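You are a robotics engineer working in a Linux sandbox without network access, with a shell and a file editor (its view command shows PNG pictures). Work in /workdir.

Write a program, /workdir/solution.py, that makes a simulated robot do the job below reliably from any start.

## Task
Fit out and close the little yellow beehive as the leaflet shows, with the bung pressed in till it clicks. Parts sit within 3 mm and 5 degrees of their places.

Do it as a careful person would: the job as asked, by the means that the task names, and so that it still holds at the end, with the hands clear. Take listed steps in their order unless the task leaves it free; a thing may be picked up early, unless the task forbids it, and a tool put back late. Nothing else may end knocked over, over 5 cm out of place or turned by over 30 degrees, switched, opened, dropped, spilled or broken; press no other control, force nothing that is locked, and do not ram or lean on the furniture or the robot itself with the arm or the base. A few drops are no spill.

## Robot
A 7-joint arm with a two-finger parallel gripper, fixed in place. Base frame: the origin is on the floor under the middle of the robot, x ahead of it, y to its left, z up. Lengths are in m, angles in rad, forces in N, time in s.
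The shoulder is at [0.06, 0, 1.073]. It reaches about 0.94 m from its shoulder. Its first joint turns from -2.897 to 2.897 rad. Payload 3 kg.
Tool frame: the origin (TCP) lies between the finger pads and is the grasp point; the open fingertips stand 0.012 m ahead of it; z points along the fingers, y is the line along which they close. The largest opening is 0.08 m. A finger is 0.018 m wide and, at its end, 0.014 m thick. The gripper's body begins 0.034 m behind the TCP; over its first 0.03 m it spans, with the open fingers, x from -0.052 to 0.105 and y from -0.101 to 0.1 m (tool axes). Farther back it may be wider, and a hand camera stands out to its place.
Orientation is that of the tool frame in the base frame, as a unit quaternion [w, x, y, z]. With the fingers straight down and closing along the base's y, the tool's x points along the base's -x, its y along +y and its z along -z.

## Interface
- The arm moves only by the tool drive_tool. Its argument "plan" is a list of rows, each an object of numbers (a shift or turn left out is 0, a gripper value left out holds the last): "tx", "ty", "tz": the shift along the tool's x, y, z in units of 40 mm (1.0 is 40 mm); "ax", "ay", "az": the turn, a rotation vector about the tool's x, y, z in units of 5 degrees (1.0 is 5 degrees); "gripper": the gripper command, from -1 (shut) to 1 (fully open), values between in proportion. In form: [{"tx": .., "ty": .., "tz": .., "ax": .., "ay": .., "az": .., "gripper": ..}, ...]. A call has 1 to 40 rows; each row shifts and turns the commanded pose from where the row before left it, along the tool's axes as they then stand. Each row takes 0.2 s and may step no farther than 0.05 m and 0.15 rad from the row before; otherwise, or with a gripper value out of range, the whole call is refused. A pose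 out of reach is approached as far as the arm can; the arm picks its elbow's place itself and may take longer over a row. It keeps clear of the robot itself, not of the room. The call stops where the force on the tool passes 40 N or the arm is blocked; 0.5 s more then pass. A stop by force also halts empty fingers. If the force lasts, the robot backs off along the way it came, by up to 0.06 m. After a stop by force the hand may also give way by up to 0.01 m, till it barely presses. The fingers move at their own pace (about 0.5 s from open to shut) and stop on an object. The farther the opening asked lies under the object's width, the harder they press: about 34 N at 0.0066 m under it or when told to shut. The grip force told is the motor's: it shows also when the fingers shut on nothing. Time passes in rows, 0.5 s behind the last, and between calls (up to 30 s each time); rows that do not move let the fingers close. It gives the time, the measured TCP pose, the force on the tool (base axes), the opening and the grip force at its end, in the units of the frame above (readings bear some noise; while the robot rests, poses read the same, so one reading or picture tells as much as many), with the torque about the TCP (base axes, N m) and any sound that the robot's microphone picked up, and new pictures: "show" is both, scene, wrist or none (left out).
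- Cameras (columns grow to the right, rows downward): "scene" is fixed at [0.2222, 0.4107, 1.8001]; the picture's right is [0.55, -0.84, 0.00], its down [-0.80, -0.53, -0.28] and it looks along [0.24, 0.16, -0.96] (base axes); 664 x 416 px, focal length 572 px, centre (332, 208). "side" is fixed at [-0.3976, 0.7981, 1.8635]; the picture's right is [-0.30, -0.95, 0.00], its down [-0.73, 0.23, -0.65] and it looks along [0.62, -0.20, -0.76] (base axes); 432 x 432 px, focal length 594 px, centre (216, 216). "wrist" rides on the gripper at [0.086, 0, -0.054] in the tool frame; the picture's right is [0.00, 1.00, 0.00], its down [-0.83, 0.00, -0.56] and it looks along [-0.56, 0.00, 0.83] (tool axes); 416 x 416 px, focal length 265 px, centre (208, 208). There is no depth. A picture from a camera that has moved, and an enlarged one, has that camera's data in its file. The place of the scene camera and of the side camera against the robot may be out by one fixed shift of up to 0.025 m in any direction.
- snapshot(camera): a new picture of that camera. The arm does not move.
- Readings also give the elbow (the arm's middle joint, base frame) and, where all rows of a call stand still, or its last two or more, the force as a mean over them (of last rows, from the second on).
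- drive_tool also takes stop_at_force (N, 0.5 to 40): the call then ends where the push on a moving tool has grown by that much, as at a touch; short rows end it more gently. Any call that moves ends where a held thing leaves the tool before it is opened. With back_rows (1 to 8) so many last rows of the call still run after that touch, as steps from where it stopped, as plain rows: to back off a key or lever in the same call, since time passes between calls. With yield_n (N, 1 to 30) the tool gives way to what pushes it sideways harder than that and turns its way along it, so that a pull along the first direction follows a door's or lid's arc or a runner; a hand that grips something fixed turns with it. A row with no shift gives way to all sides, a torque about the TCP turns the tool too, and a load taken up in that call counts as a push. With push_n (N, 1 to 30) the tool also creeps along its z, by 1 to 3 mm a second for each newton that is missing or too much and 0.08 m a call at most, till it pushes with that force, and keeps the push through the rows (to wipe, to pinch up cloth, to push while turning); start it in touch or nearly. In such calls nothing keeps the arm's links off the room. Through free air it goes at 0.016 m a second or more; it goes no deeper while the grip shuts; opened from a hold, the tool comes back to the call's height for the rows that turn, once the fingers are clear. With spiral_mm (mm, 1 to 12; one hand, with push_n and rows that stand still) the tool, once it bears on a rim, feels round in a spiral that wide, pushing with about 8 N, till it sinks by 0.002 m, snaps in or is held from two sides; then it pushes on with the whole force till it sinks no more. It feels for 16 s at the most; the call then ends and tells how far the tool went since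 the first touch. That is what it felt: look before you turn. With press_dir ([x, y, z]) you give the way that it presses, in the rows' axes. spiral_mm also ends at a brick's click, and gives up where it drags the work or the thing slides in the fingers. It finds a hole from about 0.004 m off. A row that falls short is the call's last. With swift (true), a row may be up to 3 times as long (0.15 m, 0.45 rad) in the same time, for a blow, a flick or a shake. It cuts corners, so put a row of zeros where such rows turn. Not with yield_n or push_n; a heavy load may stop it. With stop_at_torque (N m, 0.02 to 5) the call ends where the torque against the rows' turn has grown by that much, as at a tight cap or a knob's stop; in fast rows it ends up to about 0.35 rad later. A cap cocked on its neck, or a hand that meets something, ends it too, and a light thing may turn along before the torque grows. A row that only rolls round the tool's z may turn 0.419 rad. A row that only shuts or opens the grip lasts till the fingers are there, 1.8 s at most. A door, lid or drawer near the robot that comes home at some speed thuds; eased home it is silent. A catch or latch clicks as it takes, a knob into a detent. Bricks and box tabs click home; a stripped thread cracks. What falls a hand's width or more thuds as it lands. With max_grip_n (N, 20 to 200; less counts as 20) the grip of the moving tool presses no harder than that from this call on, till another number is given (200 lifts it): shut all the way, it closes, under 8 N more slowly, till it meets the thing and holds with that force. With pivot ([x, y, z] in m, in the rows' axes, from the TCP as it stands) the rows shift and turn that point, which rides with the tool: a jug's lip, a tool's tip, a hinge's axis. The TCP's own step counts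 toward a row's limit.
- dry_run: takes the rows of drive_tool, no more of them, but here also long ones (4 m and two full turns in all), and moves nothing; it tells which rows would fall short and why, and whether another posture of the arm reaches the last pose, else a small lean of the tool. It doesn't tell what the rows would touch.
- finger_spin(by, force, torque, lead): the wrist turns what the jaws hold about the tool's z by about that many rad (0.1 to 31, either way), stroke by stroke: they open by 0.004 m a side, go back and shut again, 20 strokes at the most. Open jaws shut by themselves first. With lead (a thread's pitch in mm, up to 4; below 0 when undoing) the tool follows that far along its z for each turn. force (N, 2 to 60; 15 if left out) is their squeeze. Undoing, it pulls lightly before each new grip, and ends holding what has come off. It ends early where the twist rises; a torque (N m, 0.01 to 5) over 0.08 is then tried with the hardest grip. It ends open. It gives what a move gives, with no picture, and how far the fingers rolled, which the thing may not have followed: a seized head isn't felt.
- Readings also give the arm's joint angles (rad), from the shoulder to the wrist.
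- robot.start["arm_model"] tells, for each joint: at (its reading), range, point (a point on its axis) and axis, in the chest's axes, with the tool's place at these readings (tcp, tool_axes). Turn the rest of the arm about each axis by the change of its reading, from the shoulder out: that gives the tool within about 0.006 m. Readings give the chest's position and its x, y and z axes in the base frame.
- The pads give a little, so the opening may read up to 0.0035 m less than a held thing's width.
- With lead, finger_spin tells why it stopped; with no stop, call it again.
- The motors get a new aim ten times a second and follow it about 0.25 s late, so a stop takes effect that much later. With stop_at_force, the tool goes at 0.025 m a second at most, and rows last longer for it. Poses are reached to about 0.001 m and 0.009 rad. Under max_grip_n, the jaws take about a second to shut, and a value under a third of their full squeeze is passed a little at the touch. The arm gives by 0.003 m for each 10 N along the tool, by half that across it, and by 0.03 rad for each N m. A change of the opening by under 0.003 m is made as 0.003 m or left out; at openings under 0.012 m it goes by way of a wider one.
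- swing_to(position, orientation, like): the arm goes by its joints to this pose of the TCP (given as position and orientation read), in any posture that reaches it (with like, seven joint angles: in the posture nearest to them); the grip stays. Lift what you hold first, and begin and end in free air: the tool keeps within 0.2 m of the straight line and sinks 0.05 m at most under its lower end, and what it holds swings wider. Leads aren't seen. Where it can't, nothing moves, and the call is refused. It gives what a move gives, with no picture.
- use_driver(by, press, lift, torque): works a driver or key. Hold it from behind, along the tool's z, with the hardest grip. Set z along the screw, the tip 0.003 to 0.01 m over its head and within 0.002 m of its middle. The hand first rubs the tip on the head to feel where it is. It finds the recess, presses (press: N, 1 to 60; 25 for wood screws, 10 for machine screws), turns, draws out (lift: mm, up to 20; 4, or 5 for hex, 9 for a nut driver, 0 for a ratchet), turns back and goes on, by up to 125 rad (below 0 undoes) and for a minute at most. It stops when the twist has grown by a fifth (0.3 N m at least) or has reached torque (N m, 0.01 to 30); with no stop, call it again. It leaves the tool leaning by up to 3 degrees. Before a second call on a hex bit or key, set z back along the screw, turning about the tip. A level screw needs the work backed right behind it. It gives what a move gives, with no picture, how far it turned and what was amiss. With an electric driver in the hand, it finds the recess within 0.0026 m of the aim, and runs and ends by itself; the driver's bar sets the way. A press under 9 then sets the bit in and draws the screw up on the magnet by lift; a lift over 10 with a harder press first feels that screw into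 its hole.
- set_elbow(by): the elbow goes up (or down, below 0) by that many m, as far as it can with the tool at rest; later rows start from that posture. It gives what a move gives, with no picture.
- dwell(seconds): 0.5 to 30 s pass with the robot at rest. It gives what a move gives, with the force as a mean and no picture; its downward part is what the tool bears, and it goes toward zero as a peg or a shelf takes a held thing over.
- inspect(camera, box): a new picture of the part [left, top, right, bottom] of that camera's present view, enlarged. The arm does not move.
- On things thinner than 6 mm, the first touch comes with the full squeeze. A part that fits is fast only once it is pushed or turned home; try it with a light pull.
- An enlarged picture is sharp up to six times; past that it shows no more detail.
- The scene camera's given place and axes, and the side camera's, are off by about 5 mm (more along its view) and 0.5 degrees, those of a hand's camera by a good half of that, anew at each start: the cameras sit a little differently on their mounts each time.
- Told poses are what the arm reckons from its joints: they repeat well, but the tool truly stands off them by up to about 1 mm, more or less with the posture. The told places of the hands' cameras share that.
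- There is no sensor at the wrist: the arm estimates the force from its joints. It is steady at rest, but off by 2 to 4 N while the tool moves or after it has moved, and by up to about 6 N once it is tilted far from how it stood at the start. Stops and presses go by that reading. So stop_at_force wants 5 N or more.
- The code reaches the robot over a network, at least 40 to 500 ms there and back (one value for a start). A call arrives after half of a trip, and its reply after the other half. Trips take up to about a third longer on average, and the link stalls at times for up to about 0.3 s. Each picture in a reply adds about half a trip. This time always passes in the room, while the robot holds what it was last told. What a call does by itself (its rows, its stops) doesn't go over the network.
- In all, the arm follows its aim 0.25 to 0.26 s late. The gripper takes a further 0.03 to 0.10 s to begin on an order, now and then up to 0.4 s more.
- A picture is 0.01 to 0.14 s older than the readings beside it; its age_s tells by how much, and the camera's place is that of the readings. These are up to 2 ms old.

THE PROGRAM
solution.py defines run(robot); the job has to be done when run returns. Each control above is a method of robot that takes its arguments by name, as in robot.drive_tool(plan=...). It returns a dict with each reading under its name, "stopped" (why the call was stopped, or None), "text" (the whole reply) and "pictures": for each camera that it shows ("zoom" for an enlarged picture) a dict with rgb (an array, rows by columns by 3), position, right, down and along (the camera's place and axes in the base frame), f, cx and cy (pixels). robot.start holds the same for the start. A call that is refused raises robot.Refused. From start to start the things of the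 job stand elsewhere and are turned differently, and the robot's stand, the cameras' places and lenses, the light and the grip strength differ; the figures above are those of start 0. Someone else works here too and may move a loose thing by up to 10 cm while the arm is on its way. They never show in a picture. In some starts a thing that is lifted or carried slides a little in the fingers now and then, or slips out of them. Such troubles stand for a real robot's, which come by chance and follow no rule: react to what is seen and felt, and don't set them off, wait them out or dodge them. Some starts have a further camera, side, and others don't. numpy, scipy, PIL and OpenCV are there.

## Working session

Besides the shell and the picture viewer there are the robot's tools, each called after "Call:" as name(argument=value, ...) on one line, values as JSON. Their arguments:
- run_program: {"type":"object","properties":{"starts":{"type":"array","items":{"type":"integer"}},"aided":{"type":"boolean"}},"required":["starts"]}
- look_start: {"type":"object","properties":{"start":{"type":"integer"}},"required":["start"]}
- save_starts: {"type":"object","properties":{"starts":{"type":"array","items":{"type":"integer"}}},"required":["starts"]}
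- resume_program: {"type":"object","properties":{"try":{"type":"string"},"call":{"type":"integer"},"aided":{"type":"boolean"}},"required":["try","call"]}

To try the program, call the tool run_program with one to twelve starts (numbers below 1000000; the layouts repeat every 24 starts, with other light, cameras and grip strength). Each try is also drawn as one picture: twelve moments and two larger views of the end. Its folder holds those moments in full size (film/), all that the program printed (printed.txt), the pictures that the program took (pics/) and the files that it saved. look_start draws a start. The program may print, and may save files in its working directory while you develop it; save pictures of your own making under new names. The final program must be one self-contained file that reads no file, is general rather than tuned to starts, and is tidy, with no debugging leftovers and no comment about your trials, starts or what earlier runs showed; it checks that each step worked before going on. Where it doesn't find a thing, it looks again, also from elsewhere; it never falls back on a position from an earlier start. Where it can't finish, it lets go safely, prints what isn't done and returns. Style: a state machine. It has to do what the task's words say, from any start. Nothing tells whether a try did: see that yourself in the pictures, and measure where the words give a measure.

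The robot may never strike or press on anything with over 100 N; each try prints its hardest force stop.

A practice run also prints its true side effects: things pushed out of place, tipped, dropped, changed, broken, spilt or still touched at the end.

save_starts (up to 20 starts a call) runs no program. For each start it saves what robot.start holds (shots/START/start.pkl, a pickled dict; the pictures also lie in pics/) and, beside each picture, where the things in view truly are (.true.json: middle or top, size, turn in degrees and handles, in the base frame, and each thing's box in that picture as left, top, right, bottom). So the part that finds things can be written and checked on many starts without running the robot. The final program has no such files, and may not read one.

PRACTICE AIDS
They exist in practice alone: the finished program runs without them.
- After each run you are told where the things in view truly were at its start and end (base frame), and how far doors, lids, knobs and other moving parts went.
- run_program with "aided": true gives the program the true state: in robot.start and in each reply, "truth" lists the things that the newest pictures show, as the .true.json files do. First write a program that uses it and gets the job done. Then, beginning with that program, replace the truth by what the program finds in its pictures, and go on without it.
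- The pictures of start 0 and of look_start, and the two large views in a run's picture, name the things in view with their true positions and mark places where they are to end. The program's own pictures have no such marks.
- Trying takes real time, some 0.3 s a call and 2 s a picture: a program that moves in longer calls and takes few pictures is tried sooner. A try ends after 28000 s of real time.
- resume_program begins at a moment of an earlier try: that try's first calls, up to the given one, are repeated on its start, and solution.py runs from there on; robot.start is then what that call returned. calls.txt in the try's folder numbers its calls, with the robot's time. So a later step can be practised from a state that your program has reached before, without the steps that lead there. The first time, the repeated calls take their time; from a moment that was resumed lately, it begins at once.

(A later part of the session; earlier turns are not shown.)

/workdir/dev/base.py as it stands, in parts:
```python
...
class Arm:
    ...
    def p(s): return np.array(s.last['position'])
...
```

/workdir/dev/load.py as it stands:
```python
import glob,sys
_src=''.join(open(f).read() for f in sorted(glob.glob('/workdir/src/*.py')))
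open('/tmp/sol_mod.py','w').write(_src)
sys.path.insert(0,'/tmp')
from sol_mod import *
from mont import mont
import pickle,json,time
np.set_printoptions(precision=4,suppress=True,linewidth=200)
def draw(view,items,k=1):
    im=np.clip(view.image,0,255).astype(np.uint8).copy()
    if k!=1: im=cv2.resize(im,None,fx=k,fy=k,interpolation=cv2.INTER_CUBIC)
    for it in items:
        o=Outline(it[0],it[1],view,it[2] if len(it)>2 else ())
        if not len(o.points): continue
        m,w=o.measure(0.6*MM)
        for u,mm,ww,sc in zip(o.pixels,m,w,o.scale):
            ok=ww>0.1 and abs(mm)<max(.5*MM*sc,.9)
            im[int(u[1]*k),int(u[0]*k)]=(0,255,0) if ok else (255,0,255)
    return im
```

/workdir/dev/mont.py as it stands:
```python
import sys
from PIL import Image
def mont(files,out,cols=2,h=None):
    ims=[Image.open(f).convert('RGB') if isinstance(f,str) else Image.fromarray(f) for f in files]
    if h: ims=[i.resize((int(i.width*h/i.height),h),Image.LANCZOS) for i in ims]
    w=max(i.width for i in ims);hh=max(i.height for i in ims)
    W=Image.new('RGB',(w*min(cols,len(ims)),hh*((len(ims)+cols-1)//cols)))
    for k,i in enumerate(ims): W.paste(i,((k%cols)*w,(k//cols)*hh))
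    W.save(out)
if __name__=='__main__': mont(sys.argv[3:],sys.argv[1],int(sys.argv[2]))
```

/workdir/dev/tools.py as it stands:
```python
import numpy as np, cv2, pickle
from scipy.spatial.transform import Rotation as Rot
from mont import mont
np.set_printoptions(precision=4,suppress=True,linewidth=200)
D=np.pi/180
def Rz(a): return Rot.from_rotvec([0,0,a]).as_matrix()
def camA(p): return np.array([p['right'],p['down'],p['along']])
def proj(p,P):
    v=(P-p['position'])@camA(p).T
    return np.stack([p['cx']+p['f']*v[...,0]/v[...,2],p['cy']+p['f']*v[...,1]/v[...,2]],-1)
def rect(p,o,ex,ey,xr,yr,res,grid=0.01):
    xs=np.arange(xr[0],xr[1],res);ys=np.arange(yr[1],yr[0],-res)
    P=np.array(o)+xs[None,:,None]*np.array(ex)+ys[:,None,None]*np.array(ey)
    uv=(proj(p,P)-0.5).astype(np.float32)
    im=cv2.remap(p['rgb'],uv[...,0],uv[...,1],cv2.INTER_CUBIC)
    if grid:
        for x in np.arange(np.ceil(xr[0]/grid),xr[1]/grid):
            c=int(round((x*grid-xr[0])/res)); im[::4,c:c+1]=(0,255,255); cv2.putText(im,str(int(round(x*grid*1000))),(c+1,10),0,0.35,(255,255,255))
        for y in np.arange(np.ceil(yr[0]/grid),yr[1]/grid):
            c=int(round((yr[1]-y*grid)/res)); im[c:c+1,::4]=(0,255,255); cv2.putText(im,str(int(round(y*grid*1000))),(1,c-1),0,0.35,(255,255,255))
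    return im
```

View /workdir/start0/pics/000_scene.png

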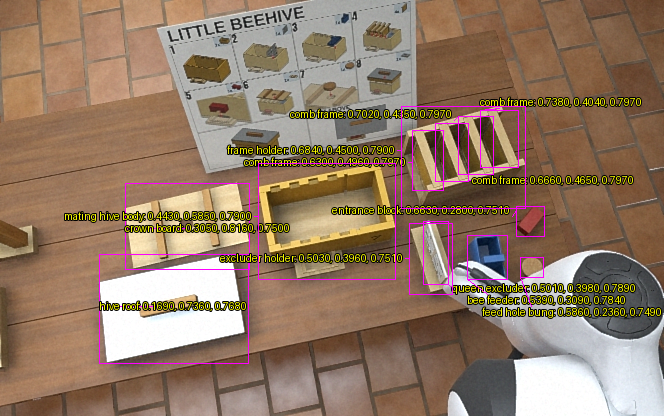

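```bash
cd /workdir; cat dev/e4.py; cat dev/dimfit.py; cat shots/0/pics/*scene*.true.json | head -c 6000; ls runs/004_start0/pics | head -80
```

```text
def run(robot):
    a=Arm(robot)
    R=down(405*D,10*D);p=np.array([0.30,0.45,0.90])
    a.go([0.35,0.40,1.0],down(290*D),verbose=False);a.go(p,R)
    print(a.last['elbow']); r=a.note(robot.set_elbow(by=0.3)); print(r['text'][:520].replace('\n',' | '))
    def st(tag,cmdp):
        print(tag,np.round(R.T@(a.p-cmdp)*1000,1),np.round(Rot.from_matrix(R.T@a.R).as_rotvec()/D,2),a.last['force'],a.last['stopped'] and 'STOP')
    cmd=p.copy()
    for i in range(8):
        a.note(robot.drive_tool(plan=[dict(ty=0.2/40)]));cmd=cmd+R[:,1]*0.0002;st('y+.2',cmd)
    for i in range(6):
        a.note(robot.drive_tool(plan=[dict(ty=-0.2/40)]));cmd=cmd-R[:,1]*0.0002;st('y-.2',cmd)
    def mv(d,n=1,**kw):
        nonlocal cmd
        t=R.T@np.array(d)/0.04/n
        r=a.note(robot.drive_tool(plan=[dict(tx=float(t[0]),ty=float(t[1]),tz=float(t[2]))]*n,**kw));cmd=cmd+d;return r
    for i in range(6): mv([0,0,-0.003]);st('dn3',cmd)
    for i in range(3): mv([0,0,-0.02],stop_at_force=8);st('dn20',cmd)
    for i in range(3): a.note(robot.drive_tool(plan=[{}]*5));st('rest',cmd)
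    for i in range(3): mv([0,0,0.02]);st('up20',cmd)
    for i in range(3): mv([0,0,-0.02],n=10);st('dn20slow',cmd)
    a.grip(0)
    # touch the table
    a.go([0.33,0.45,0.78],R)
    cmd=a.p
    r=mv([0,0,-0.04],stop_at_force=6);print(r['stopped'],a.p,r['force']);cmd=a.p
    for i in range(2): a.note(robot.drive_tool(plan=[{}]*2));st('rest',cmd)
    mv([0,0,0.01]);st('up10',cmd)
    r=mv([0,0,-0.02],n=10,stop_at_force=6);print(r['stopped'],a.p,r['force']);cmd=a.p
    mv([0,0,0.01]);st('up10',cmd)
    r=mv([0,0,-0.02],n=40,stop_at_force=6);print(r['stopped'],a.p,r['force']);cmd=a.p
    mv([0,0,-0.003]);st('press3',cmd)
    mv([0,0,-0.003]);st('press3',cmd)
    mv([0,0,0.02]);st('up20',cmd)
from tools import *
from scipy.optimize import least_squares
def B(x0,x1,y0,y1,z0,z1): return [[min(x0,x1),min(y0,y1),min(z0,z1)],[max(x0,x1),max(y0,y1),max(z0,z1)]]
def inside(P,bx): return ((P[:,None]>bx[None,:,0])&(P[:,None]<bx[None,:,1])).all(2).any(1)
def sample(bx,step=2.0):
    out=[]
    for bi,b in enumerate(bx):
        for ax in range(3):
            u,v=(ax+1)%3,(ax+2)%3; Ln=b[1,ax]-b[0,ax]; n=max(1,int(Ln/step))
            for i in (0,1):
                for j in (0,1):
                    t=np.zeros((n,3)); t[:,ax]=(np.arange(n)+.5)/n; t[:,u]=i;t[:,v]=j
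                    P=b[0]+t*(b[1]-b[0]); occ=0
                    for su in (-1,1):
                        for sv in (-1,1):
                            e=np.zeros(3);e[u]=su*.05;e[v]=sv*.05; occ=occ+inside(P+e,bx)
                    for k in np.where(occ%2==1)[0]: out.append((bi,ax,*t[k],occ[k]))
    return np.array(out)
def pts(bx,S):
    b=bx[S[:,0].astype(int)]; return b[:,0]+S[:,2:5]*(b[:,1]-b[:,0]),np.eye(3)[S[:,1].astype(int)]
def hidden(P,c,bx):
    d=c-P; d=np.where(abs(d)<1e-9,1e-9,d)
    t0=(bx[None,:,0]+.02-P[:,None])/d[:,None];t1=(bx[None,:,1]-.02-P[:,None])/d[:,None]
    a=np.minimum(t0,t1).max(2);b=np.maximum(t0,t1).min(2)
    return ((a<b)&(b>0)&(a<1)).any(1)
def corrected(p,cal,dp=np.zeros(3)):
    q=dict(p);A=camA(p)
    if p['cam']=='wrist':
        q['position']=p['position']+A.T@cal[:3]/1000+dp/1000; A=Rot.from_rotvec(cal[3:6]*D).as_matrix()@A
    q['right'],q['down'],q['along']=A; return q
def measure(im,uv,n,Lw):
    s=np.arange(-Lw-1,Lw+1.01,.5); t=np.stack([-n[:,1],n[:,0]],1); pr=0
    for k in (-2,0,2):
        q=(uv[:,None]+s[None,:,None]*n[:,None]+k*t[:,None]-.5).astype(np.float32)
        pr=pr+cv2.remap(im,q[...,0],q[...,1],cv2.INTER_CUBIC,borderMode=cv2.BORDER_REPLICATE)/3
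    g=np.linalg.norm(pr[:,2:]-pr[:,:-2],axis=2); s=s[1:-1]
    pk=(g[:,1:-1]>=g[:,2:])&(g[:,1:-1]>g[:,:-2])
    sc=np.where(pk,np.sqrt(g[:,1:-1])*np.exp(-.5*(s[1:-1]/(Lw*.7))**2),0); k=sc.argmax(1)+1;i=np.arange(len(k))
    a,b,c=g[i,k-1],g[i,k],g[i,k+1]
    return s[k]+.25*(a-c)/np.minimum(a-2*b+c,-1e-6),np.where(sc.max(1)>0,b,0)
def fit(pics,model,par,pose,free,cal,freecal=False,sched=(3,2,1.2,.8,.6,.6),out='/tmp/a.png',extra=None,cols=4,posefree=(0,1,3)):
    par=dict(par);pose=np.array(pose,float);cal=np.array(cal,float);dps=np.zeros((len(pics),3))
    ims=[cv2.GaussianBlur(p['rgb'].astype(np.float32),(0,0),.8) for p in pics]
    def geo(par,S):
        P,T=pts(np.array(model(par),float),S)
        if extra: e=extra(par);P=np.vstack([P,e[0]]);T=np.vstack([T,e[1]])
        return P,T
    def RR(po): return Rz(po[3]*D)@Rot.from_rotvec([po[4]*D,po[5]*D,0]).as_matrix()
    def W(po,P): return (po[:3]+P@RR(po).T)/1000
    for mm in sched:
        bx=np.array(model(par),float);S=sample(bx);P,T=geo(par,S);obs=[]
        for p,im,dp in zip(pics,ims,dps):
            q=corrected(p,cal,dp);c=(q['position']*1000-pose[:3])@RR(pose)
            uv=proj(q,W(pose,P));t=proj(q,W(pose,P+T))-uv;sc=q['f']/np.linalg.norm(c-P.mean(0))
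            ln=np.linalg.norm(t,axis=1);t/=ln[:,None];n=np.stack([-t[:,1],t[:,0]],1)
            h,w=im.shape[:2];ok=~hidden(P,c,bx)&(uv>5).all(1)&(uv<[w-5,h-5]).all(1)&(ln>.3*sc)
            ok[0]|=not ok.any();i=np.where(ok)[0];s,g=measure(im,uv[i],n[i],max(2.5,mm*sc));k=g>3
            obs.append((i[k],(uv[i]+s[:,None]*n[i])[k],n[i][k],sc,np.minimum(g[k]/15,1)))
        def unpack(x):
            pa=dict(par);pa.update(zip(free,x));k=len(free);po=pose.copy();po[list(posefree)]=x[k:k+len(posefree)];k+=len(posefree)
            return pa,po,(x[k:k+6] if freecal else cal),x[k+6:].reshape(-1,3)
        def res(x):
            pa,po,ca,dp=unpack(x);P,_=geo(pa,S);Pw=W(po,P)
            r=[((proj(corrected(p,ca,d),Pw[o[0]])-o[1])*o[2]).sum(1)/o[3]*o[4] for p,o,d in zip(pics,obs,dp)]
            r=np.concatenate(r);r=np.sign(r)*np.sqrt(np.log1p((r/(mm*.25))**2))*mm*.25
            return np.concatenate([r,dp.ravel()*.7,x[len(free)+len(posefree):][:6]*.02,(x-x0)*.1])
        x0=np.r_[[par[k] for k in free],pose[list(posefree)],cal,dps.ravel()];x=x0+least_squares(lambda d:res(x0+d),x0*0,max_nfev=15).x
        par,pose,cal,dps=unpack(x)
    print({k:round(float(v),2) for k,v in par.items()});print('pose',pose,'cal',cal);print('dp',np.round(dps,1).tolist())
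    vis=[];P,T=geo(par,S)
    for p,o,dp in zip(pics,obs,dps):
        im=p['rgb'].copy();uv=proj(corrected(p,cal,dp),W(pose,P[o[0]]));r=abs(((uv-o[1])*o[2]).sum(1))/o[3]
        for u,e in zip(uv,r): cv2.circle(im,(int(u[0]),int(u[1])),1,(0,255,0) if e<.3 else (255,0,255),-1)
        vis.append(im)
    mont(vis,out,cols); return par,pose,cal
{"time_s": 0.0, "things": [{"name": "comb frame", "centre": [0.63, 0.496, 0.797], "size": [0.016, 0.11, 0.084], "yaw": -40.0, "tilt": 0, "foot_top_z": [0.755, 0.839], "box": [412, 130, 443, 190]}, {"name": "comb frame", "centre": [0.666, 0.465, 0.797], "size": [0.016, 0.11, 0.084], "yaw": -40.0, "tilt": 0, "foot_top_z": [0.755, 0.839], "box": [435, 123, 468, 181]}, {"name": "comb frame", "centre": [0.702, 0.435, 0.797], "size": [0.016, 0.11, 0.084], "yaw": -40.0, "tilt": 0, "foot_top_z": [0.755, 0.839], "box": [458, 116, 493, 174]}, {"name": "comb frame", "centre": [0.738, 0.404, 0.797], "size": [0.016, 0.11, 0.084], "yaw": -40.0, "tilt": 0, "foot_top_z": [0.755, 0.839], "box": [480, 110, 518, 167]}, {"name": "queen excluder", "centre": [0.501, 0.398, 0.789], "size": [0.004, 0.102, 0.088], "yaw": -42.0, "tilt": 3, "foot_top_z": [0.745, 0.833], "box": [423, 221, 448, 284]}, {"name": "bee feeder", "centre": [0.539, 0.309, 0.784], "size": [0.042, 0.091, 0.088], "yaw": -51.0, "tilt": 0, "foot_top_z": [0.74, 0.828], "box": [467, 235, 507, 279]}, {"name": "entrance block", "centre": [0.663, 0.28, 0.751], "size": [0.05, 0.024, 0.022], "yaw": 172.0, "tilt": 0, "foot_top_z": [0.74, 0.762], "box": [516, 206, 544, 236]}, {"name": "crown board", "centre": [0.305, 0.816, 0.75], "size": [0.218, 0.12, 0.02], "yaw": -43.0, "tilt": 0, "foot_top_z": [0.74, 0.76], "box": [125, 183, 249, 269]}, {"name": "hive roof", "centre": [0.169, 0.736, 0.768], "size":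 [0.241, 0.143, 0.057], "yaw": -44.0, "tilt": 0, "foot_top_z": [0.74, 0.797], "box": [99, 254, 248, 363]}, {"name": "feed hole bung", "centre": [0.586, 0.236, 0.749], "size": [0.038, 0.038, 0.018], "yaw": -123.0, "tilt": 0, "foot_top_z": [0.74, 0.757], "box": [520, 257, 543, 277]}, {"name": "excluder holder", "centre": [0.503, 0.396, 0.751], "size": [0.048, 0.12, 0.022], "yaw": -42.0, "tilt": 0, "foot_top_z": [0.74, 0.762], "box": [409, 223, 452, 294]}, {"name": "mating hive body", "centre": [0.443, 0.585, 0.79], "size": [0.218, 0.156, 0.1], "yaw": -45.0, "tilt": 0, "foot_top_z": [0.74, 0.84], "box": [258, 163, 395, 279]}, {"name": "frame holder", "centre": [0.684, 0.45, 0.79], "size": [0.18, 0.12, 0.1], "yaw": -40.0, "tilt": 0, "foot_top_z": [0.74, 0.84], "box": [401, 106, 525, 208]}]}000_scene.json
000_scene.png
000_side.json
000_side.png
000_wrist.json
000_wrist.png
002_zoom.json
002_zoom.png
003_zoom.json
003_zoom.png
004_zoom.json
004_zoom.png
007_zoom.json
007_zoom.png
008_zoom.json
008_zoom.png
010_zoom.json
010_zoom.png
011_zoom.json
011_zoom.png
012_zoom.json
012_zoom.png
015_zoom.json
015_zoom.png
016_zoom.json
016_zoom.png
017_zoom.json
017_zoom.png
020_zoom.json
020_zoom.png
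021_zoom.json
021_zoom.png
023_zoom.json
023_zoom.png
024_zoom.json
024_zoom.png
027_zoom.json
027_zoom.png
029_zoom.json
029_zoom.png
032_zoom.json
032_zoom.png
034_zoom.json
034_zoom.png
035_zoom.json
035_zoom.png
036_zoom.json
036_zoom.png
039_zoom.json
039_zoom.png
040_zoom.json
040_zoom.png
042_zoom.json
042_zoom.png
043_zoom.json
043_zoom.png
046_zoom.json
046_zoom.png
047_zoom.json
047_zoom.png
049_zoom.json
049_zoom.png
```

```bash
cd /workdir/dev; cat > /tmp/v.py <<'E'
from load import *
L=pickle.load(open('/workdir/runs/004_start0/log.pkl','rb'))
print([(i,p['tag'],p['rgb'].shape,round(p['f'])) for i,p in enumerate(L)])
mont([L[i]['rgb'] for i in (17,22,18,21,19,24,20,23,25,26,27,12)],'/tmp/a.png',4,416)
L=pickle.load(open('/workdir/runs/005_start0/log.pkl','rb'))
print([(i,p['tag'],p['rgb'].shape,round(p['f'])) for i,p in enumerate(L)])
mont([p['rgb'] for p in L],'/tmp/b.png',8,240)
E
PYTHONPATH=. python /tmp/v.py
```

```text
Traceback (most recent call last):
  File "/tmp/v.py", line 1, in <module>
    from load import *
  File "/workdir/dev/load.py", line 5, in <module>
    from sol_mod import *
  File "/tmp/sol_mod.py", line 3, in <module>
    import cv2
ModuleNotFoundError: No module named 'cv2'
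```

View /tmp/a.png

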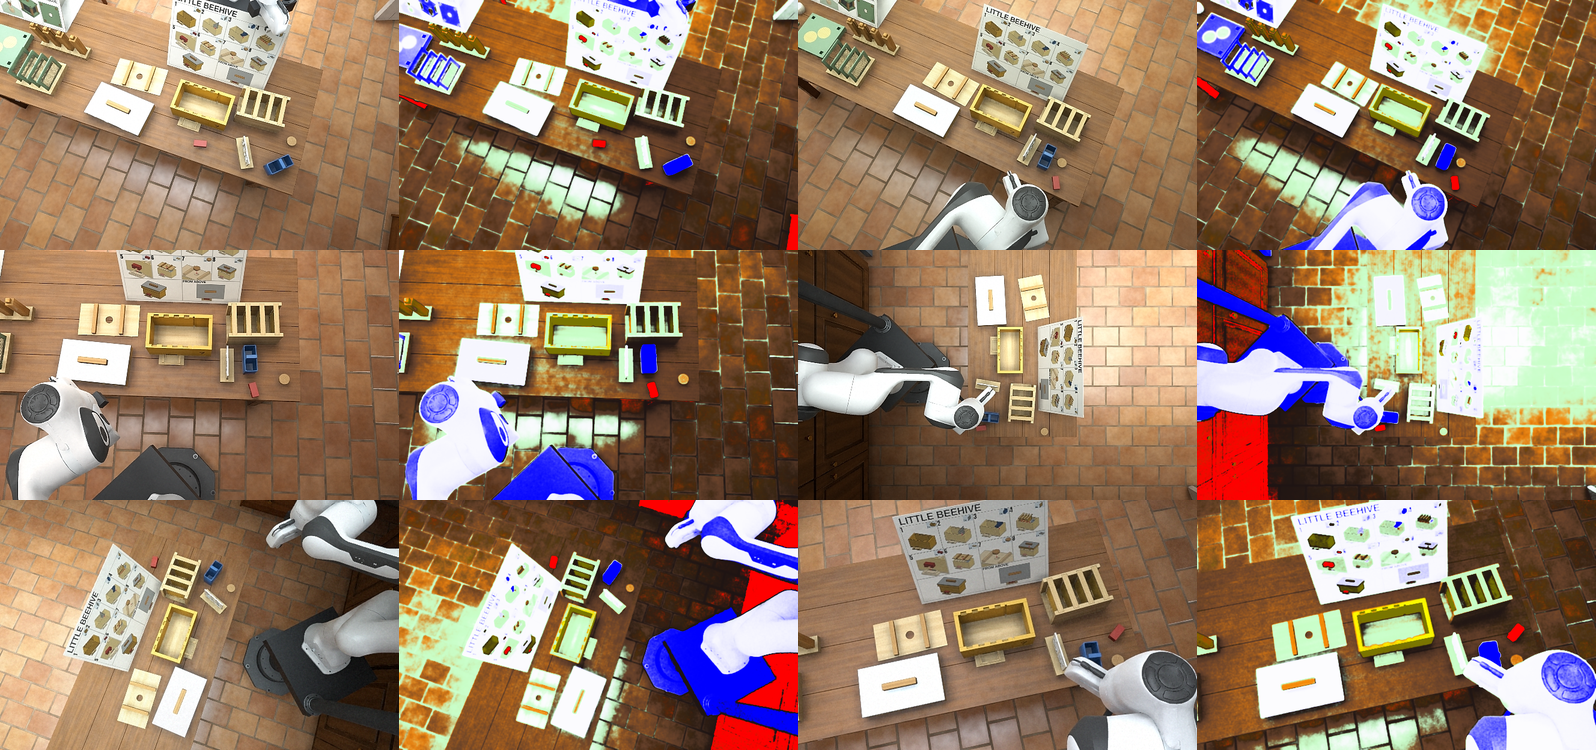

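View /tmp/b.png

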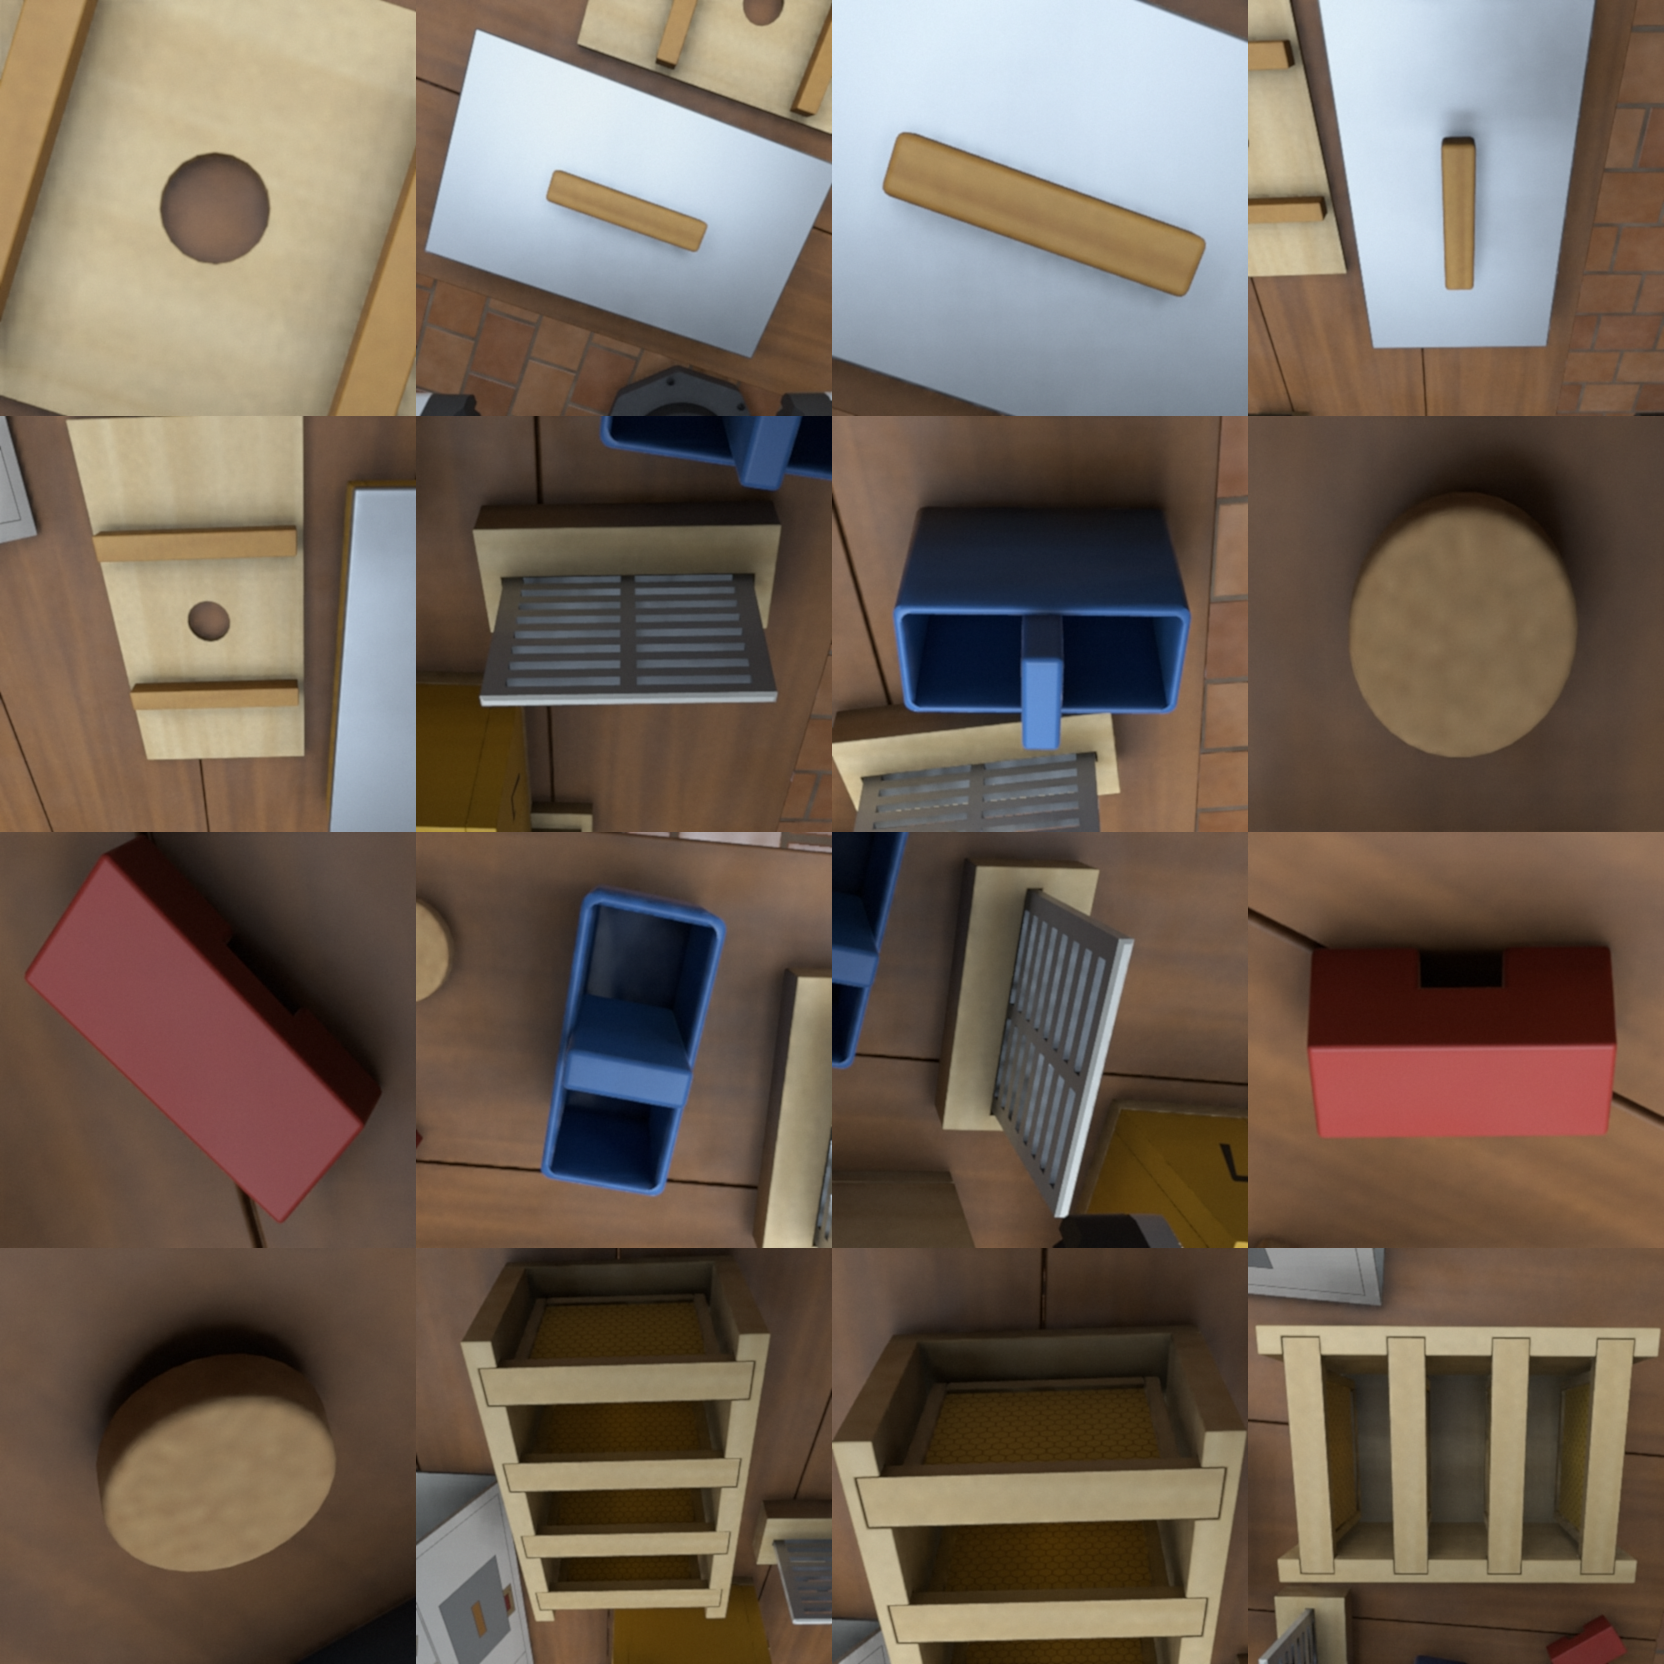

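```bash
cd /workdir/dev; echo $PYTHONPATH; cp /tmp/v.py v.py; python v.py; cat ../runs/005_start0/printed.txt | cut -c1-260 | head -150 | grep -v '^go' | head -60
```

```text
[(0, 'hive', (416, 416, 3), 398), (1, 'hive', (416, 416, 3), 1113), (2, 'hive', (416, 416, 3), 962), (3, 'hive', (416, 416, 3), 458), (4, 'hive', (416, 416, 3), 1028), (5, 'hive', (416, 416, 3), 327), (6, 'hive', (416, 416, 3), 1025), (7, 'hive', (416, 416, 3), 771), (8, 'hive', (416, 416, 3), 395), (9, 'hive', (416, 416, 3), 954), (10, 'hive', (416, 416, 3), 1098), (11, 'crown', (416, 416, 3), 425), (12, 'crown', (416, 416, 3), 1104), (13, 'roof', (416, 416, 3), 396), (14, 'roof', (416, 416, 3), 791), (15, 'roof', (416, 416, 3), 438), (16, 'crown', (416, 416, 3), 470), (17, 'excl', (416, 416, 3), 716), (18, 'feeder', (416, 416, 3), 819), (19, 'bung', (416, 416, 3), 1430), (20, 'block', (416, 416, 3), 1358), (21, 'feeder', (416, 416, 3), 674), (22, 'excl', (416, 416, 3), 623), (23, 'block', (416, 416, 3), 1750), (24, 'bung', (416, 416, 3), 1480), (25, 'frames', (416, 416, 3), 509), (26, 'frames', (416, 416, 3), 684), (27, 'frames', (416, 416, 3), 462)]
[(0, 'queen excluder', (416, 416, 3), 373), (1, 'queen excluder', (416, 416, 3), 265), (2, 'queen excluder', (416, 416, 3), 373), (3, 'queen excluder after', (416, 416, 3), 294), (4, 'bee feeder', (416, 416, 3), 373), (5, 'bee feeder', (416, 416, 3), 265), (6, 'bee feeder', (416, 416, 3), 373), (7, 'bee feeder after', (416, 416, 3), 290), (8, 'comb frame', (416, 416, 3), 373), (9, 'comb frame', (416, 416, 3), 265), (10, 'comb frame', (416, 416, 3), 373), (11, 'comb frame after', (416, 416, 3), 324), (12, 'comb frame', (416, 416, 3), 373), (13, 'comb frame', (416, 416, 3), 265), (14, 'comb frame', (416, 416, 3), 373), (15, 'comb frame after', (416, 416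, 3), 305), (16, 'comb frame', (416, 416, 3), 373), (17, 'comb frame', (416, 416, 3), 265), (18, 'comb frame', (416, 416, 3), 373), (19, 'comb frame after', (416, 416, 3), 303), (20, 'comb frame', (416, 416, 3), 373), (21, 'comb frame', (416, 416, 3), 265), (22, 'comb frame', (416, 416, 3), 373), (23, 'comb frame after', (416, 416, 3), 336), (24, 'entrance block', (416, 416, 3), 435), (25, 'entrance block', (416, 416, 3), 265), (26, 'entrance block', (416, 416, 3), 435), (27, 'entrance block after', (416, 416, 3), 485), (28, 'crown board', (416, 416, 3), 265), (29, 'crown board', (416, 416, 3), 265), (30, 'crown board', (416, 416, 3), 265), (31, 'crown board after', (416, 416, 3), 297), (32, 'feed hole bung', (416, 416, 3), 559), (33, 'feed hole bung', (416, 416, 3), 265), (34, 'feed hole bung', (416, 416, 3), 559), (35, 'feed hole bung after', (416, 416, 3), 266), (36, 'hive roof', (416, 416, 3), 265), (37, 'hive roof', (416, 416, 3), 265), (38, 'hive roof', (416, 416, 3), 265), (39, 'hive roof after', (416, 416, 3), 287)]
[0.4495 0.3507 0.9505] [0.0, -0.407, 0.914, 0.002]
[0.4495 0.3507 0.9505] [0.0, -0.407, 0.914, 0.002]
===== queen excluder
grip 0 0.0038 34.2 [-1.2, 0.7, 1.2] None [0.4992 0.3999 0.8269]
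clock: 27.4 | position: [0.4885, 0.5643, 0.832] | orientation: [0.002, -0.383, 0.924, -0.002] | force: [-1.7, 0.6, 0.5] | ft_torque: [-0.02, -0.15, 0.02] | width: 0.0038 | gripper_force: 34.5 | joint angles: [0.895, 0.787, 0.033, 1.527, -0.04, 0.827, 0.161] | 
grip 0.014 0.0136 0.0 [-1.7, 0.6, -0.2] None [0.4884 0.5642 0.8319]
[([0.488, 0.564, 0.794], -45.0, 0, array([46.4, -1. , 54. ]))]
===== bee feeder
grip 0 0.0119 33.7 [-0.4, -0.7, -0.3] None [0.5386 0.3097 0.8212]
clock: 52.2 | position: [0.5074, 0.5465, 0.8314] | orientation: [0.0, 0.924, -0.383, 0.001] | force: [-1.2, 0.7, 0.3] | ft_torque: [-0.03, -0.2, -0.05] | width: 0.0119 | gripper_force: 34.3 | joint angles: [0.67, 0.801, 0.262, 1.536, -0.255, 0.838, -1.33] | el
grip 0.024 0.0241 0.0 [-1.2, 0.9, 0.4] None [0.5075 0.5465 0.8313]
[([0.508, 0.546, 0.794], -45.0, 0, array([73.2,  0.4, 54. ]))]
===== comb frame
grip 0 0.0151 34.0 [-0.1, 2.7, -0.3] None [0.6293 0.4954 0.8388]
clock: 76.4 | position: [0.4716, 0.5826, 0.8473] | orientation: [-0.049, 0.916, 0.379, 0.122] | force: [-0.8, 0.6, -0.1] | ft_torque: [-0.04, -0.06, -0.1] | width: 0.0151 | gripper_force: 34.0 | joint angles: [0.529, 0.764, 0.473, 1.712, -0.684, 0.552, -2.529]
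grip 0.021 0.0209 0.0 [-2.7, 3.0, 0.3] None [0.4713 0.5829 0.8475]
[([0.473, 0.582, 0.797], -45.0, 0, array([23. ,  1.1, 57. ])), ([0.666, 0.466, 0.797], -41.0, 0, array([241.5,  55.6,  57. ])), ([0.702, 0.435, 0.797], -41.0, 0, array([288.9,  59.2,  57. ])), ([0.737, 0.405, 0.797], -41.0, 0, array([334.8,  62.8,  57. ]))]
===== comb frame
grip 0 0.0151 34.0 [-1.5, 1.2, 0.0] None [0.6658 0.4657 0.8387]
clock: 100.2 | position: [0.4485, 0.6057, 0.8387] | orientation: [-0.051, 0.916, 0.379, 0.122] | force: [-1.5, 1.5, 2.6] | ft_torque: [-0.24, -0.17, -0.12] | width: 0.0151 | gripper_force: 34.1 | joint angles: [0.574, 0.801, 0.48, 1.676, -0.723, 0.565, -2.463]
grip 0.021 0.0212 0.1 [-1.1, 1.8, 1.3] None [0.4477 0.6056 0.8387]
[([0.473, 0.581, 0.797], -45.0, 0, array([23.7,  0.4, 57. ])), ([0.448, 0.606, 0.797], -45.0, 0, array([-11.6,   0.4,  57. ])), ([0.702, 0.435, 0.797], -41.0, 0, array([288.9,  59.2,  57. ])), ([0.737, 0.405, 0.797], -41.0, 0, array([334.8,  62.8,  57. ]))]
===== comb frame
grip 0 0.0151 34.1 [-1.4, 1.6, -0.8] None [0.7019 0.4359 0.8393]
clock: 126.5 | position: [0.4244, 0.6296, 0.8392] | orientation: [-0.048, 0.916, 0.379, 0.122] | force: [-0.7, 1.9, 0.4] | ft_torque: [-0.2, -0.04, -0.07] | width: 0.0151 | gripper_force: 34.5 | joint angles: [0.618, 0.829, 0.501, 1.628, -0.752, 0.607, -2.405]
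grip 0.021 0.0212 0.1 [-0.6, 2.3, 0.3] None [0.4231 0.63   0.8391]
[([0.473, 0.581, 0.797], -45.0, 0, array([23.7,  0.4, 57. ])), ([0.449, 0.605, 0.797], -45.0, 0, array([-10.2,   0.4,  57. ])), ([0.424, 0.629, 0.797], -45.0, 0, array([-44.8,  -0.4,  57. ])), ([0.737, 0.405, 0.797], -41.0, 0, array([334.8,  62.8,  57. ]))]
===== comb frame
grip 0 0.0151 33.8 [-0.8, -0.5, 0.5] None [0.7376 0.4044 0.84  ]
clock: 151.3 | position: [0.3989, 0.6545, 0.8539] | orientation: [-0.05, 0.916, 0.38, 0.12] | force: [-1.1, 1.4, 2.4] | ft_torque: [-0.22, -0.04, -0.17] | width: 0.0151 | gripper_force: 34.0 | joint angles: [0.641, 0.843, 0.552, 1.583, -0.775, 0.67, -2.363] | 
grip 0.021 0.0215 1.5 [-2.5, 3.5, 3.0] None [0.3988 0.6542 0.8539]
[([0.473, 0.581, 0.797], -45.0, 0, array([23.7,  0.4, 57. ])), ([0.449, 0.605, 0.797], -45.0, 0, array([-10.2,   0.4,  57. ])), ([0.424, 0.629, 0.797], -45.0, 0, array([-44.8,  -0.4,  57. ])), ([0.4, 0.653, 0.797], -45.0, 0, array([-78.8,  -0.4,  57. ]))]
===== entrance block
grip 0 0.0493 33.9 [1.3, 0.5, 0.2] None [0.6626 0.2803 0.7607]
clock: 175.8 | position: [0.3828, 0.5673, 0.8467] | orientation: [-0.083, 0.902, 0.374, 0.201] | force: [-2.7, -0.1, -0.4] | ft_torque: [-0.16, -0.2, -0.21] | width: 0.0493 | gripper_force: 33.8 | joint angles: [-0.042, 1.169, 1.227, 1.97, -1.766, 0.93, -1.885
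grip 0.062 0.0623 0.0 [-1.8, 1.1, -0.8] None [0.3828 0.5673 0.8468]
[([0.384, 0.566, 0.765], 135.0, 10, array([-28.5, -73.2,  25. ]))]
===== crown board
grip 0 0.0 23.8 [-2.1, 1.2, 0.1] None [0.3403 0.7826 0.7743]
clock: 196.2 | position: [0.4902, 0.5629, 0.8562] | orientation: [-0.067, 0.91, 0.376, 0.162] | force: [-0.1, 1.2, 0.2] | ft_torque: [-0.16, -0.05, -0.03] | width: 0.0 | gripper_force: 23.8 | joint angles: [-0.031, 1.192, 1.187, 1.728, -1.531, 0.922, -2.22] | 
grip 0.03 0.0299 0.0 [0.0, 0.7, 0.4] None [0.4904 0.5629 0.8565]
[([0.3, 0.852, 0.75], -42.0, 0, array([-290.2,   69.5,   10. ]))]
===== feed hole bung
grip 0 0.0362 34.3 [0.0, 1.5, 2.2] None [0.5855 0.2356 0.7558]
clock: 219.3 | position: [0.4559, 0.5974, 0.8551] | orientation: [0.001, 0.924, 0.383, -0.002] | force: [-2.0, 1.6, 1.1] | ft_torque: [-0.21, -0.23, 0.12] | width: 0.0362 | gripper_force: 34.1 | joint angles: [0.216, 1.241, 1.185, 1.407, -1.161, 1.271, -2.433]
clock: 222.0 | position: [0.4564, 0.5977, 0.8548] | orientation: [-0.003, 0.924, 0.383, 0.0] | force: [-4.8, -5.0, 24.6] | mean force: [-4.7, -4.84, 22.09] | ft_torque: [-0.21, -0.14, 0.14] | width: 0.0362 | gripper_force: 34.3 | joint angles: [0.216, 1.241, 1
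grip 0.05 0.0502 0.1 [-1.2, 1.2, 1.3] None [0.457  0.5981 0.8548]
[([0.46, 0.596, 0.847], -124.0, 14, array([  3.9,   1.8, 107. ]))]
===== hive roof
grip 0 0.02 34.3 [0.2, 2.1, 0.6] None [0.1689 0.7352 0.7894]
clock: 248.5 | position: [0.4557, 0.5977, 0.8776] | orientation: [-0.001, 0.924, -0.383, 0.0] | force: [-1.9, 1.2, 0.3] | ft_torque: [0.06, -0.2, 0.04] | width: 0.02 | gripper_force: 33.8 | joint angles: [0.269, 1.086, 1.047, 1.426, -0.972, 1.189, -0.911] | el
grip 0.04 0.04 0.1 [-1.4, 0.7, 1.7] None [0.4558 0.5976 0.8778]
[([0.456, 0.597, 0.855], -45.0, 3, array([  0.4,  -0.3, 115. ]))]
```

View /tmp/b.png

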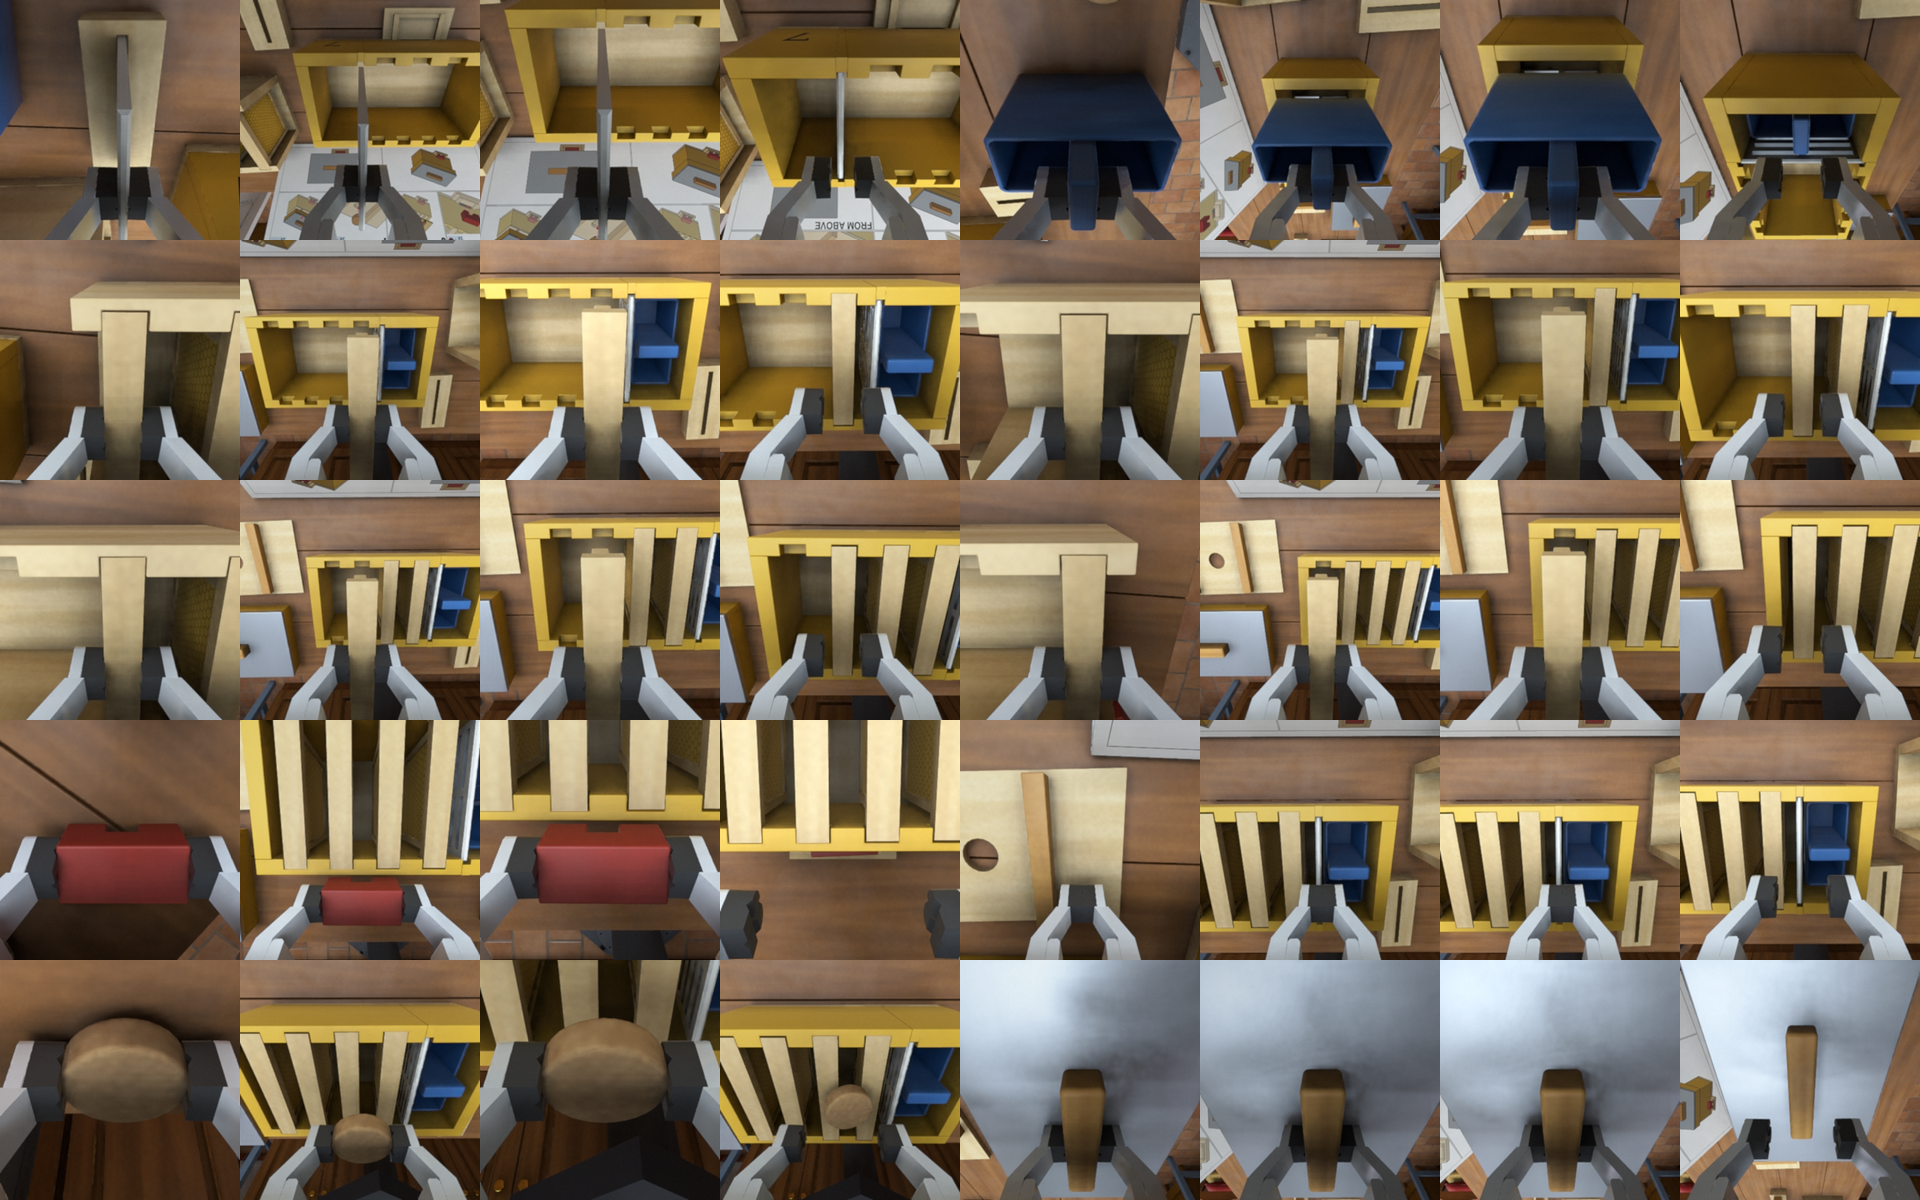

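```bash
cd /workdir/dev; cat > v.py <<'E'
from load import *
s=pickle.load(open('/workdir/shots/0/start.pkl','rb'))
print(s.keys()); print(s['arm_model'])
for n in list(range(12)):
    s=pickle.load(open(f'/workdir/shots/{n}/start.pkl','rb'))
    print(n,s['position'],s['orientation'],s['joint angles'],s['chest position'])
    th={}
    for f in glob.glob(f'/workdir/shots/{n}/pics/*.true.json')+glob.glob(f'/workdir/shots/{n+24}/pics/*.true.json')+glob.glob(f'/workdir/shots/{n+48}/pics/*.true.json'):
        for t in json.load(open(f))['things']: th[(t['name'],tuple(t['centre']))]=t
    print('   ',sorted(set(k[0] for k in th)-{'comb frame','queen excluder','bee feeder','entrance block','crown board','hive roof','feed hole bung','excluder holder','mating hive body','frame holder'}),len(th))
E
python v.py; head -12 ../runs/005_start0/calls.txt | cut -c1-250; df -h /workdir | tail -1; cat ../runs/005_start0/pics/$(ls ../runs/005_start0/pics | grep zoom.json | head -1)
```

```text
dict_keys(['stopped', 'text', 'clock', 'position', 'orientation', 'force', 'ft_torque', 'width', 'gripper_force', 'joint angles', 'elbow', 'chest position', 'chest axes', 'pictures', 'arm_model'])
{'at': [0.67771, -0.31887, 0.00384, 2.44433, 0.00157, 1.01683, 0.68068], 'range': [[-2.86234, 2.86234], [-1.72788, 1.72788], [-2.86234, 2.86234], [0.10472, 3.03687], [-2.86234, 2.86234], [-0.57596, 3.12414], [-3.64774, 2.07694]], 'point': [[0.06, 0.0, 0.0], [0.06, 0.0, 0.0], [-0.0172, -0.0621, 0.3001], [0.0437, -0.0127, 0.3259], [0.331, 0.2201, 0.1938], [0.331, 0.2201, 0.1938], [0.3994, 0.2754, 0.0867]], 'axis': [[0.0, 0.0, 1.0], [-0.627, 0.7791, 0.0], [-0.2442, -0.1965, 0.9496], [-0.6299, 0.7767, -0.0012], [0.6606, 0.5349, -0.5267], [-0.6292, 0.7772, 0.0001], [-0.0007, -0.0004, -1.0]], 'slides': [False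, False, False, False, False, False, False], 'tcp': [0.3993, 0.2754, -0.0133], 'tool_axes': [[-1.0, 0.0001, 0.0007], [0.0001, 1.0, -0.0004], [-0.0007, -0.0004, -1.0]]}
0 [0.3995, 0.2754, 1.0597] [0.0, 0.0, 1.0, 0.0] [0.677, -0.319, 0.003, 2.445, 0.002, 1.018, 0.681] [0.0002, -0.0001, 1.073]
    [] 13
1 [0.4565, 0.3153, 1.0092] [0.0, 0.0, 1.0, 0.0] [0.663, -0.047, 0.007, 2.295, 0.0, 0.894, 0.67] [0.0001, 0.0001, 1.0728]
    ['beehive leaflet'] 17
2 [0.3936, 0.1463, 1.1187] [0.0, 0.0, 1.0, 0.0] [0.372, -0.609, 0.035, 2.527, 0.021, 1.222, 0.394] [0.0001, 0.0, 1.0731]
    [] 13
3 [0.4099, -0.0207, 1.0462] [0.0, 0.0, 1.0, 0.0] [-0.042, -0.595, -0.017, 2.709, -0.01, 1.028, -0.049] [0.0001, -0.0, 1.0728]
    [] 15
4 [0.158, 0.3784, 1.0233] [0.0, -0.001, 1.0, 0.0] [1.29, -0.419, 0.028, 2.635, 0.014, 0.927, 1.304] [0.0, 0.0002, 1.0729]
    ['beehive leaflet'] 18
5 [0.3365, -0.3492, 1.1146] [-0.001, 0.0, 1.0, 0.001] [0.023, -0.511, -0.806, 2.302, -0.384, 1.236, -0.581] [0.0001, -0.0001, 1.0729]
    [] 13
6 [0.3546, 0.3549, 1.0671] [-0.001, 0.0, 1.0, -0.001] [0.873, -0.251, 0.005, 2.358, 0.002, 1.037, 0.876] [0.0, -0.0002, 1.0729]
    [] 16
7 [0.15, 0.3557, 1.0134] [0.0, -0.002, 1.0, -0.001] [1.309, -0.487, 0.014, 2.717, 0.009, 0.911, 1.314] [0.0001, -0.0001, 1.0729]
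    ['beehive leaflet'] 14
8 [0.1386, 0.509, 1.0371] [0.0, 0.0, 1.0, -0.001] [1.388, -0.058, 0.03, 2.231, 0.002, 0.972, 1.417] [-0.0, -0.0, 1.0731]
    [] 13
9 [0.2313, 0.5037, 1.0793] [0.0, 0.0, 1.0, 0.0] [1.223, -0.052, 0.019, 2.11, 0.002, 1.084, 1.243] [0.0, -0.0001, 1.073]
    ['gauze panel', 'grooved post'] 14
10 [0.321, 0.4597, 1.1166] [-0.001, -0.003, 1.0, 0.002] [1.028, -0.089, 0.026, 2.054, 0.005, 1.175, 1.045] [-0.0, 0.0, 1.073]
    ['beehive leaflet'] 15
11 [0.5207, 0.1981, 1.0959] [0.001, -0.001, 1.0, 0.0] [0.405, -0.157, 0.002, 2.185, -0.002, 1.112, 0.405] [-0.0001, -0.0001, 1.0728]
    [] 12
1 2.0 s drive_tool
2 3.0 s drive_tool
3 3.9 s drive_tool
4 4.9 s drive_tool
5 5.8 s drive_tool
6 6.8 s drive_tool
7 7.8 s drive_tool
8 8.7 s drive_tool
9 10.0 s drive_tool
10 11.3 s drive_tool
11 12.2 s drive_tool
12 14.2 s drive_tool
/dev/vda        252G  1.6G   80G   2% /
{"position": [0.4408, 0.3353, 0.8814], "right": [-0.7423, 0.67, 0.005], "down": [0.5563, 0.6121, 0.562], "along": [0.3734, 0.42, -0.8271], "f": 373.4, "cx": 208.0, "cy": 179.9, "age_s": 0.082}
```

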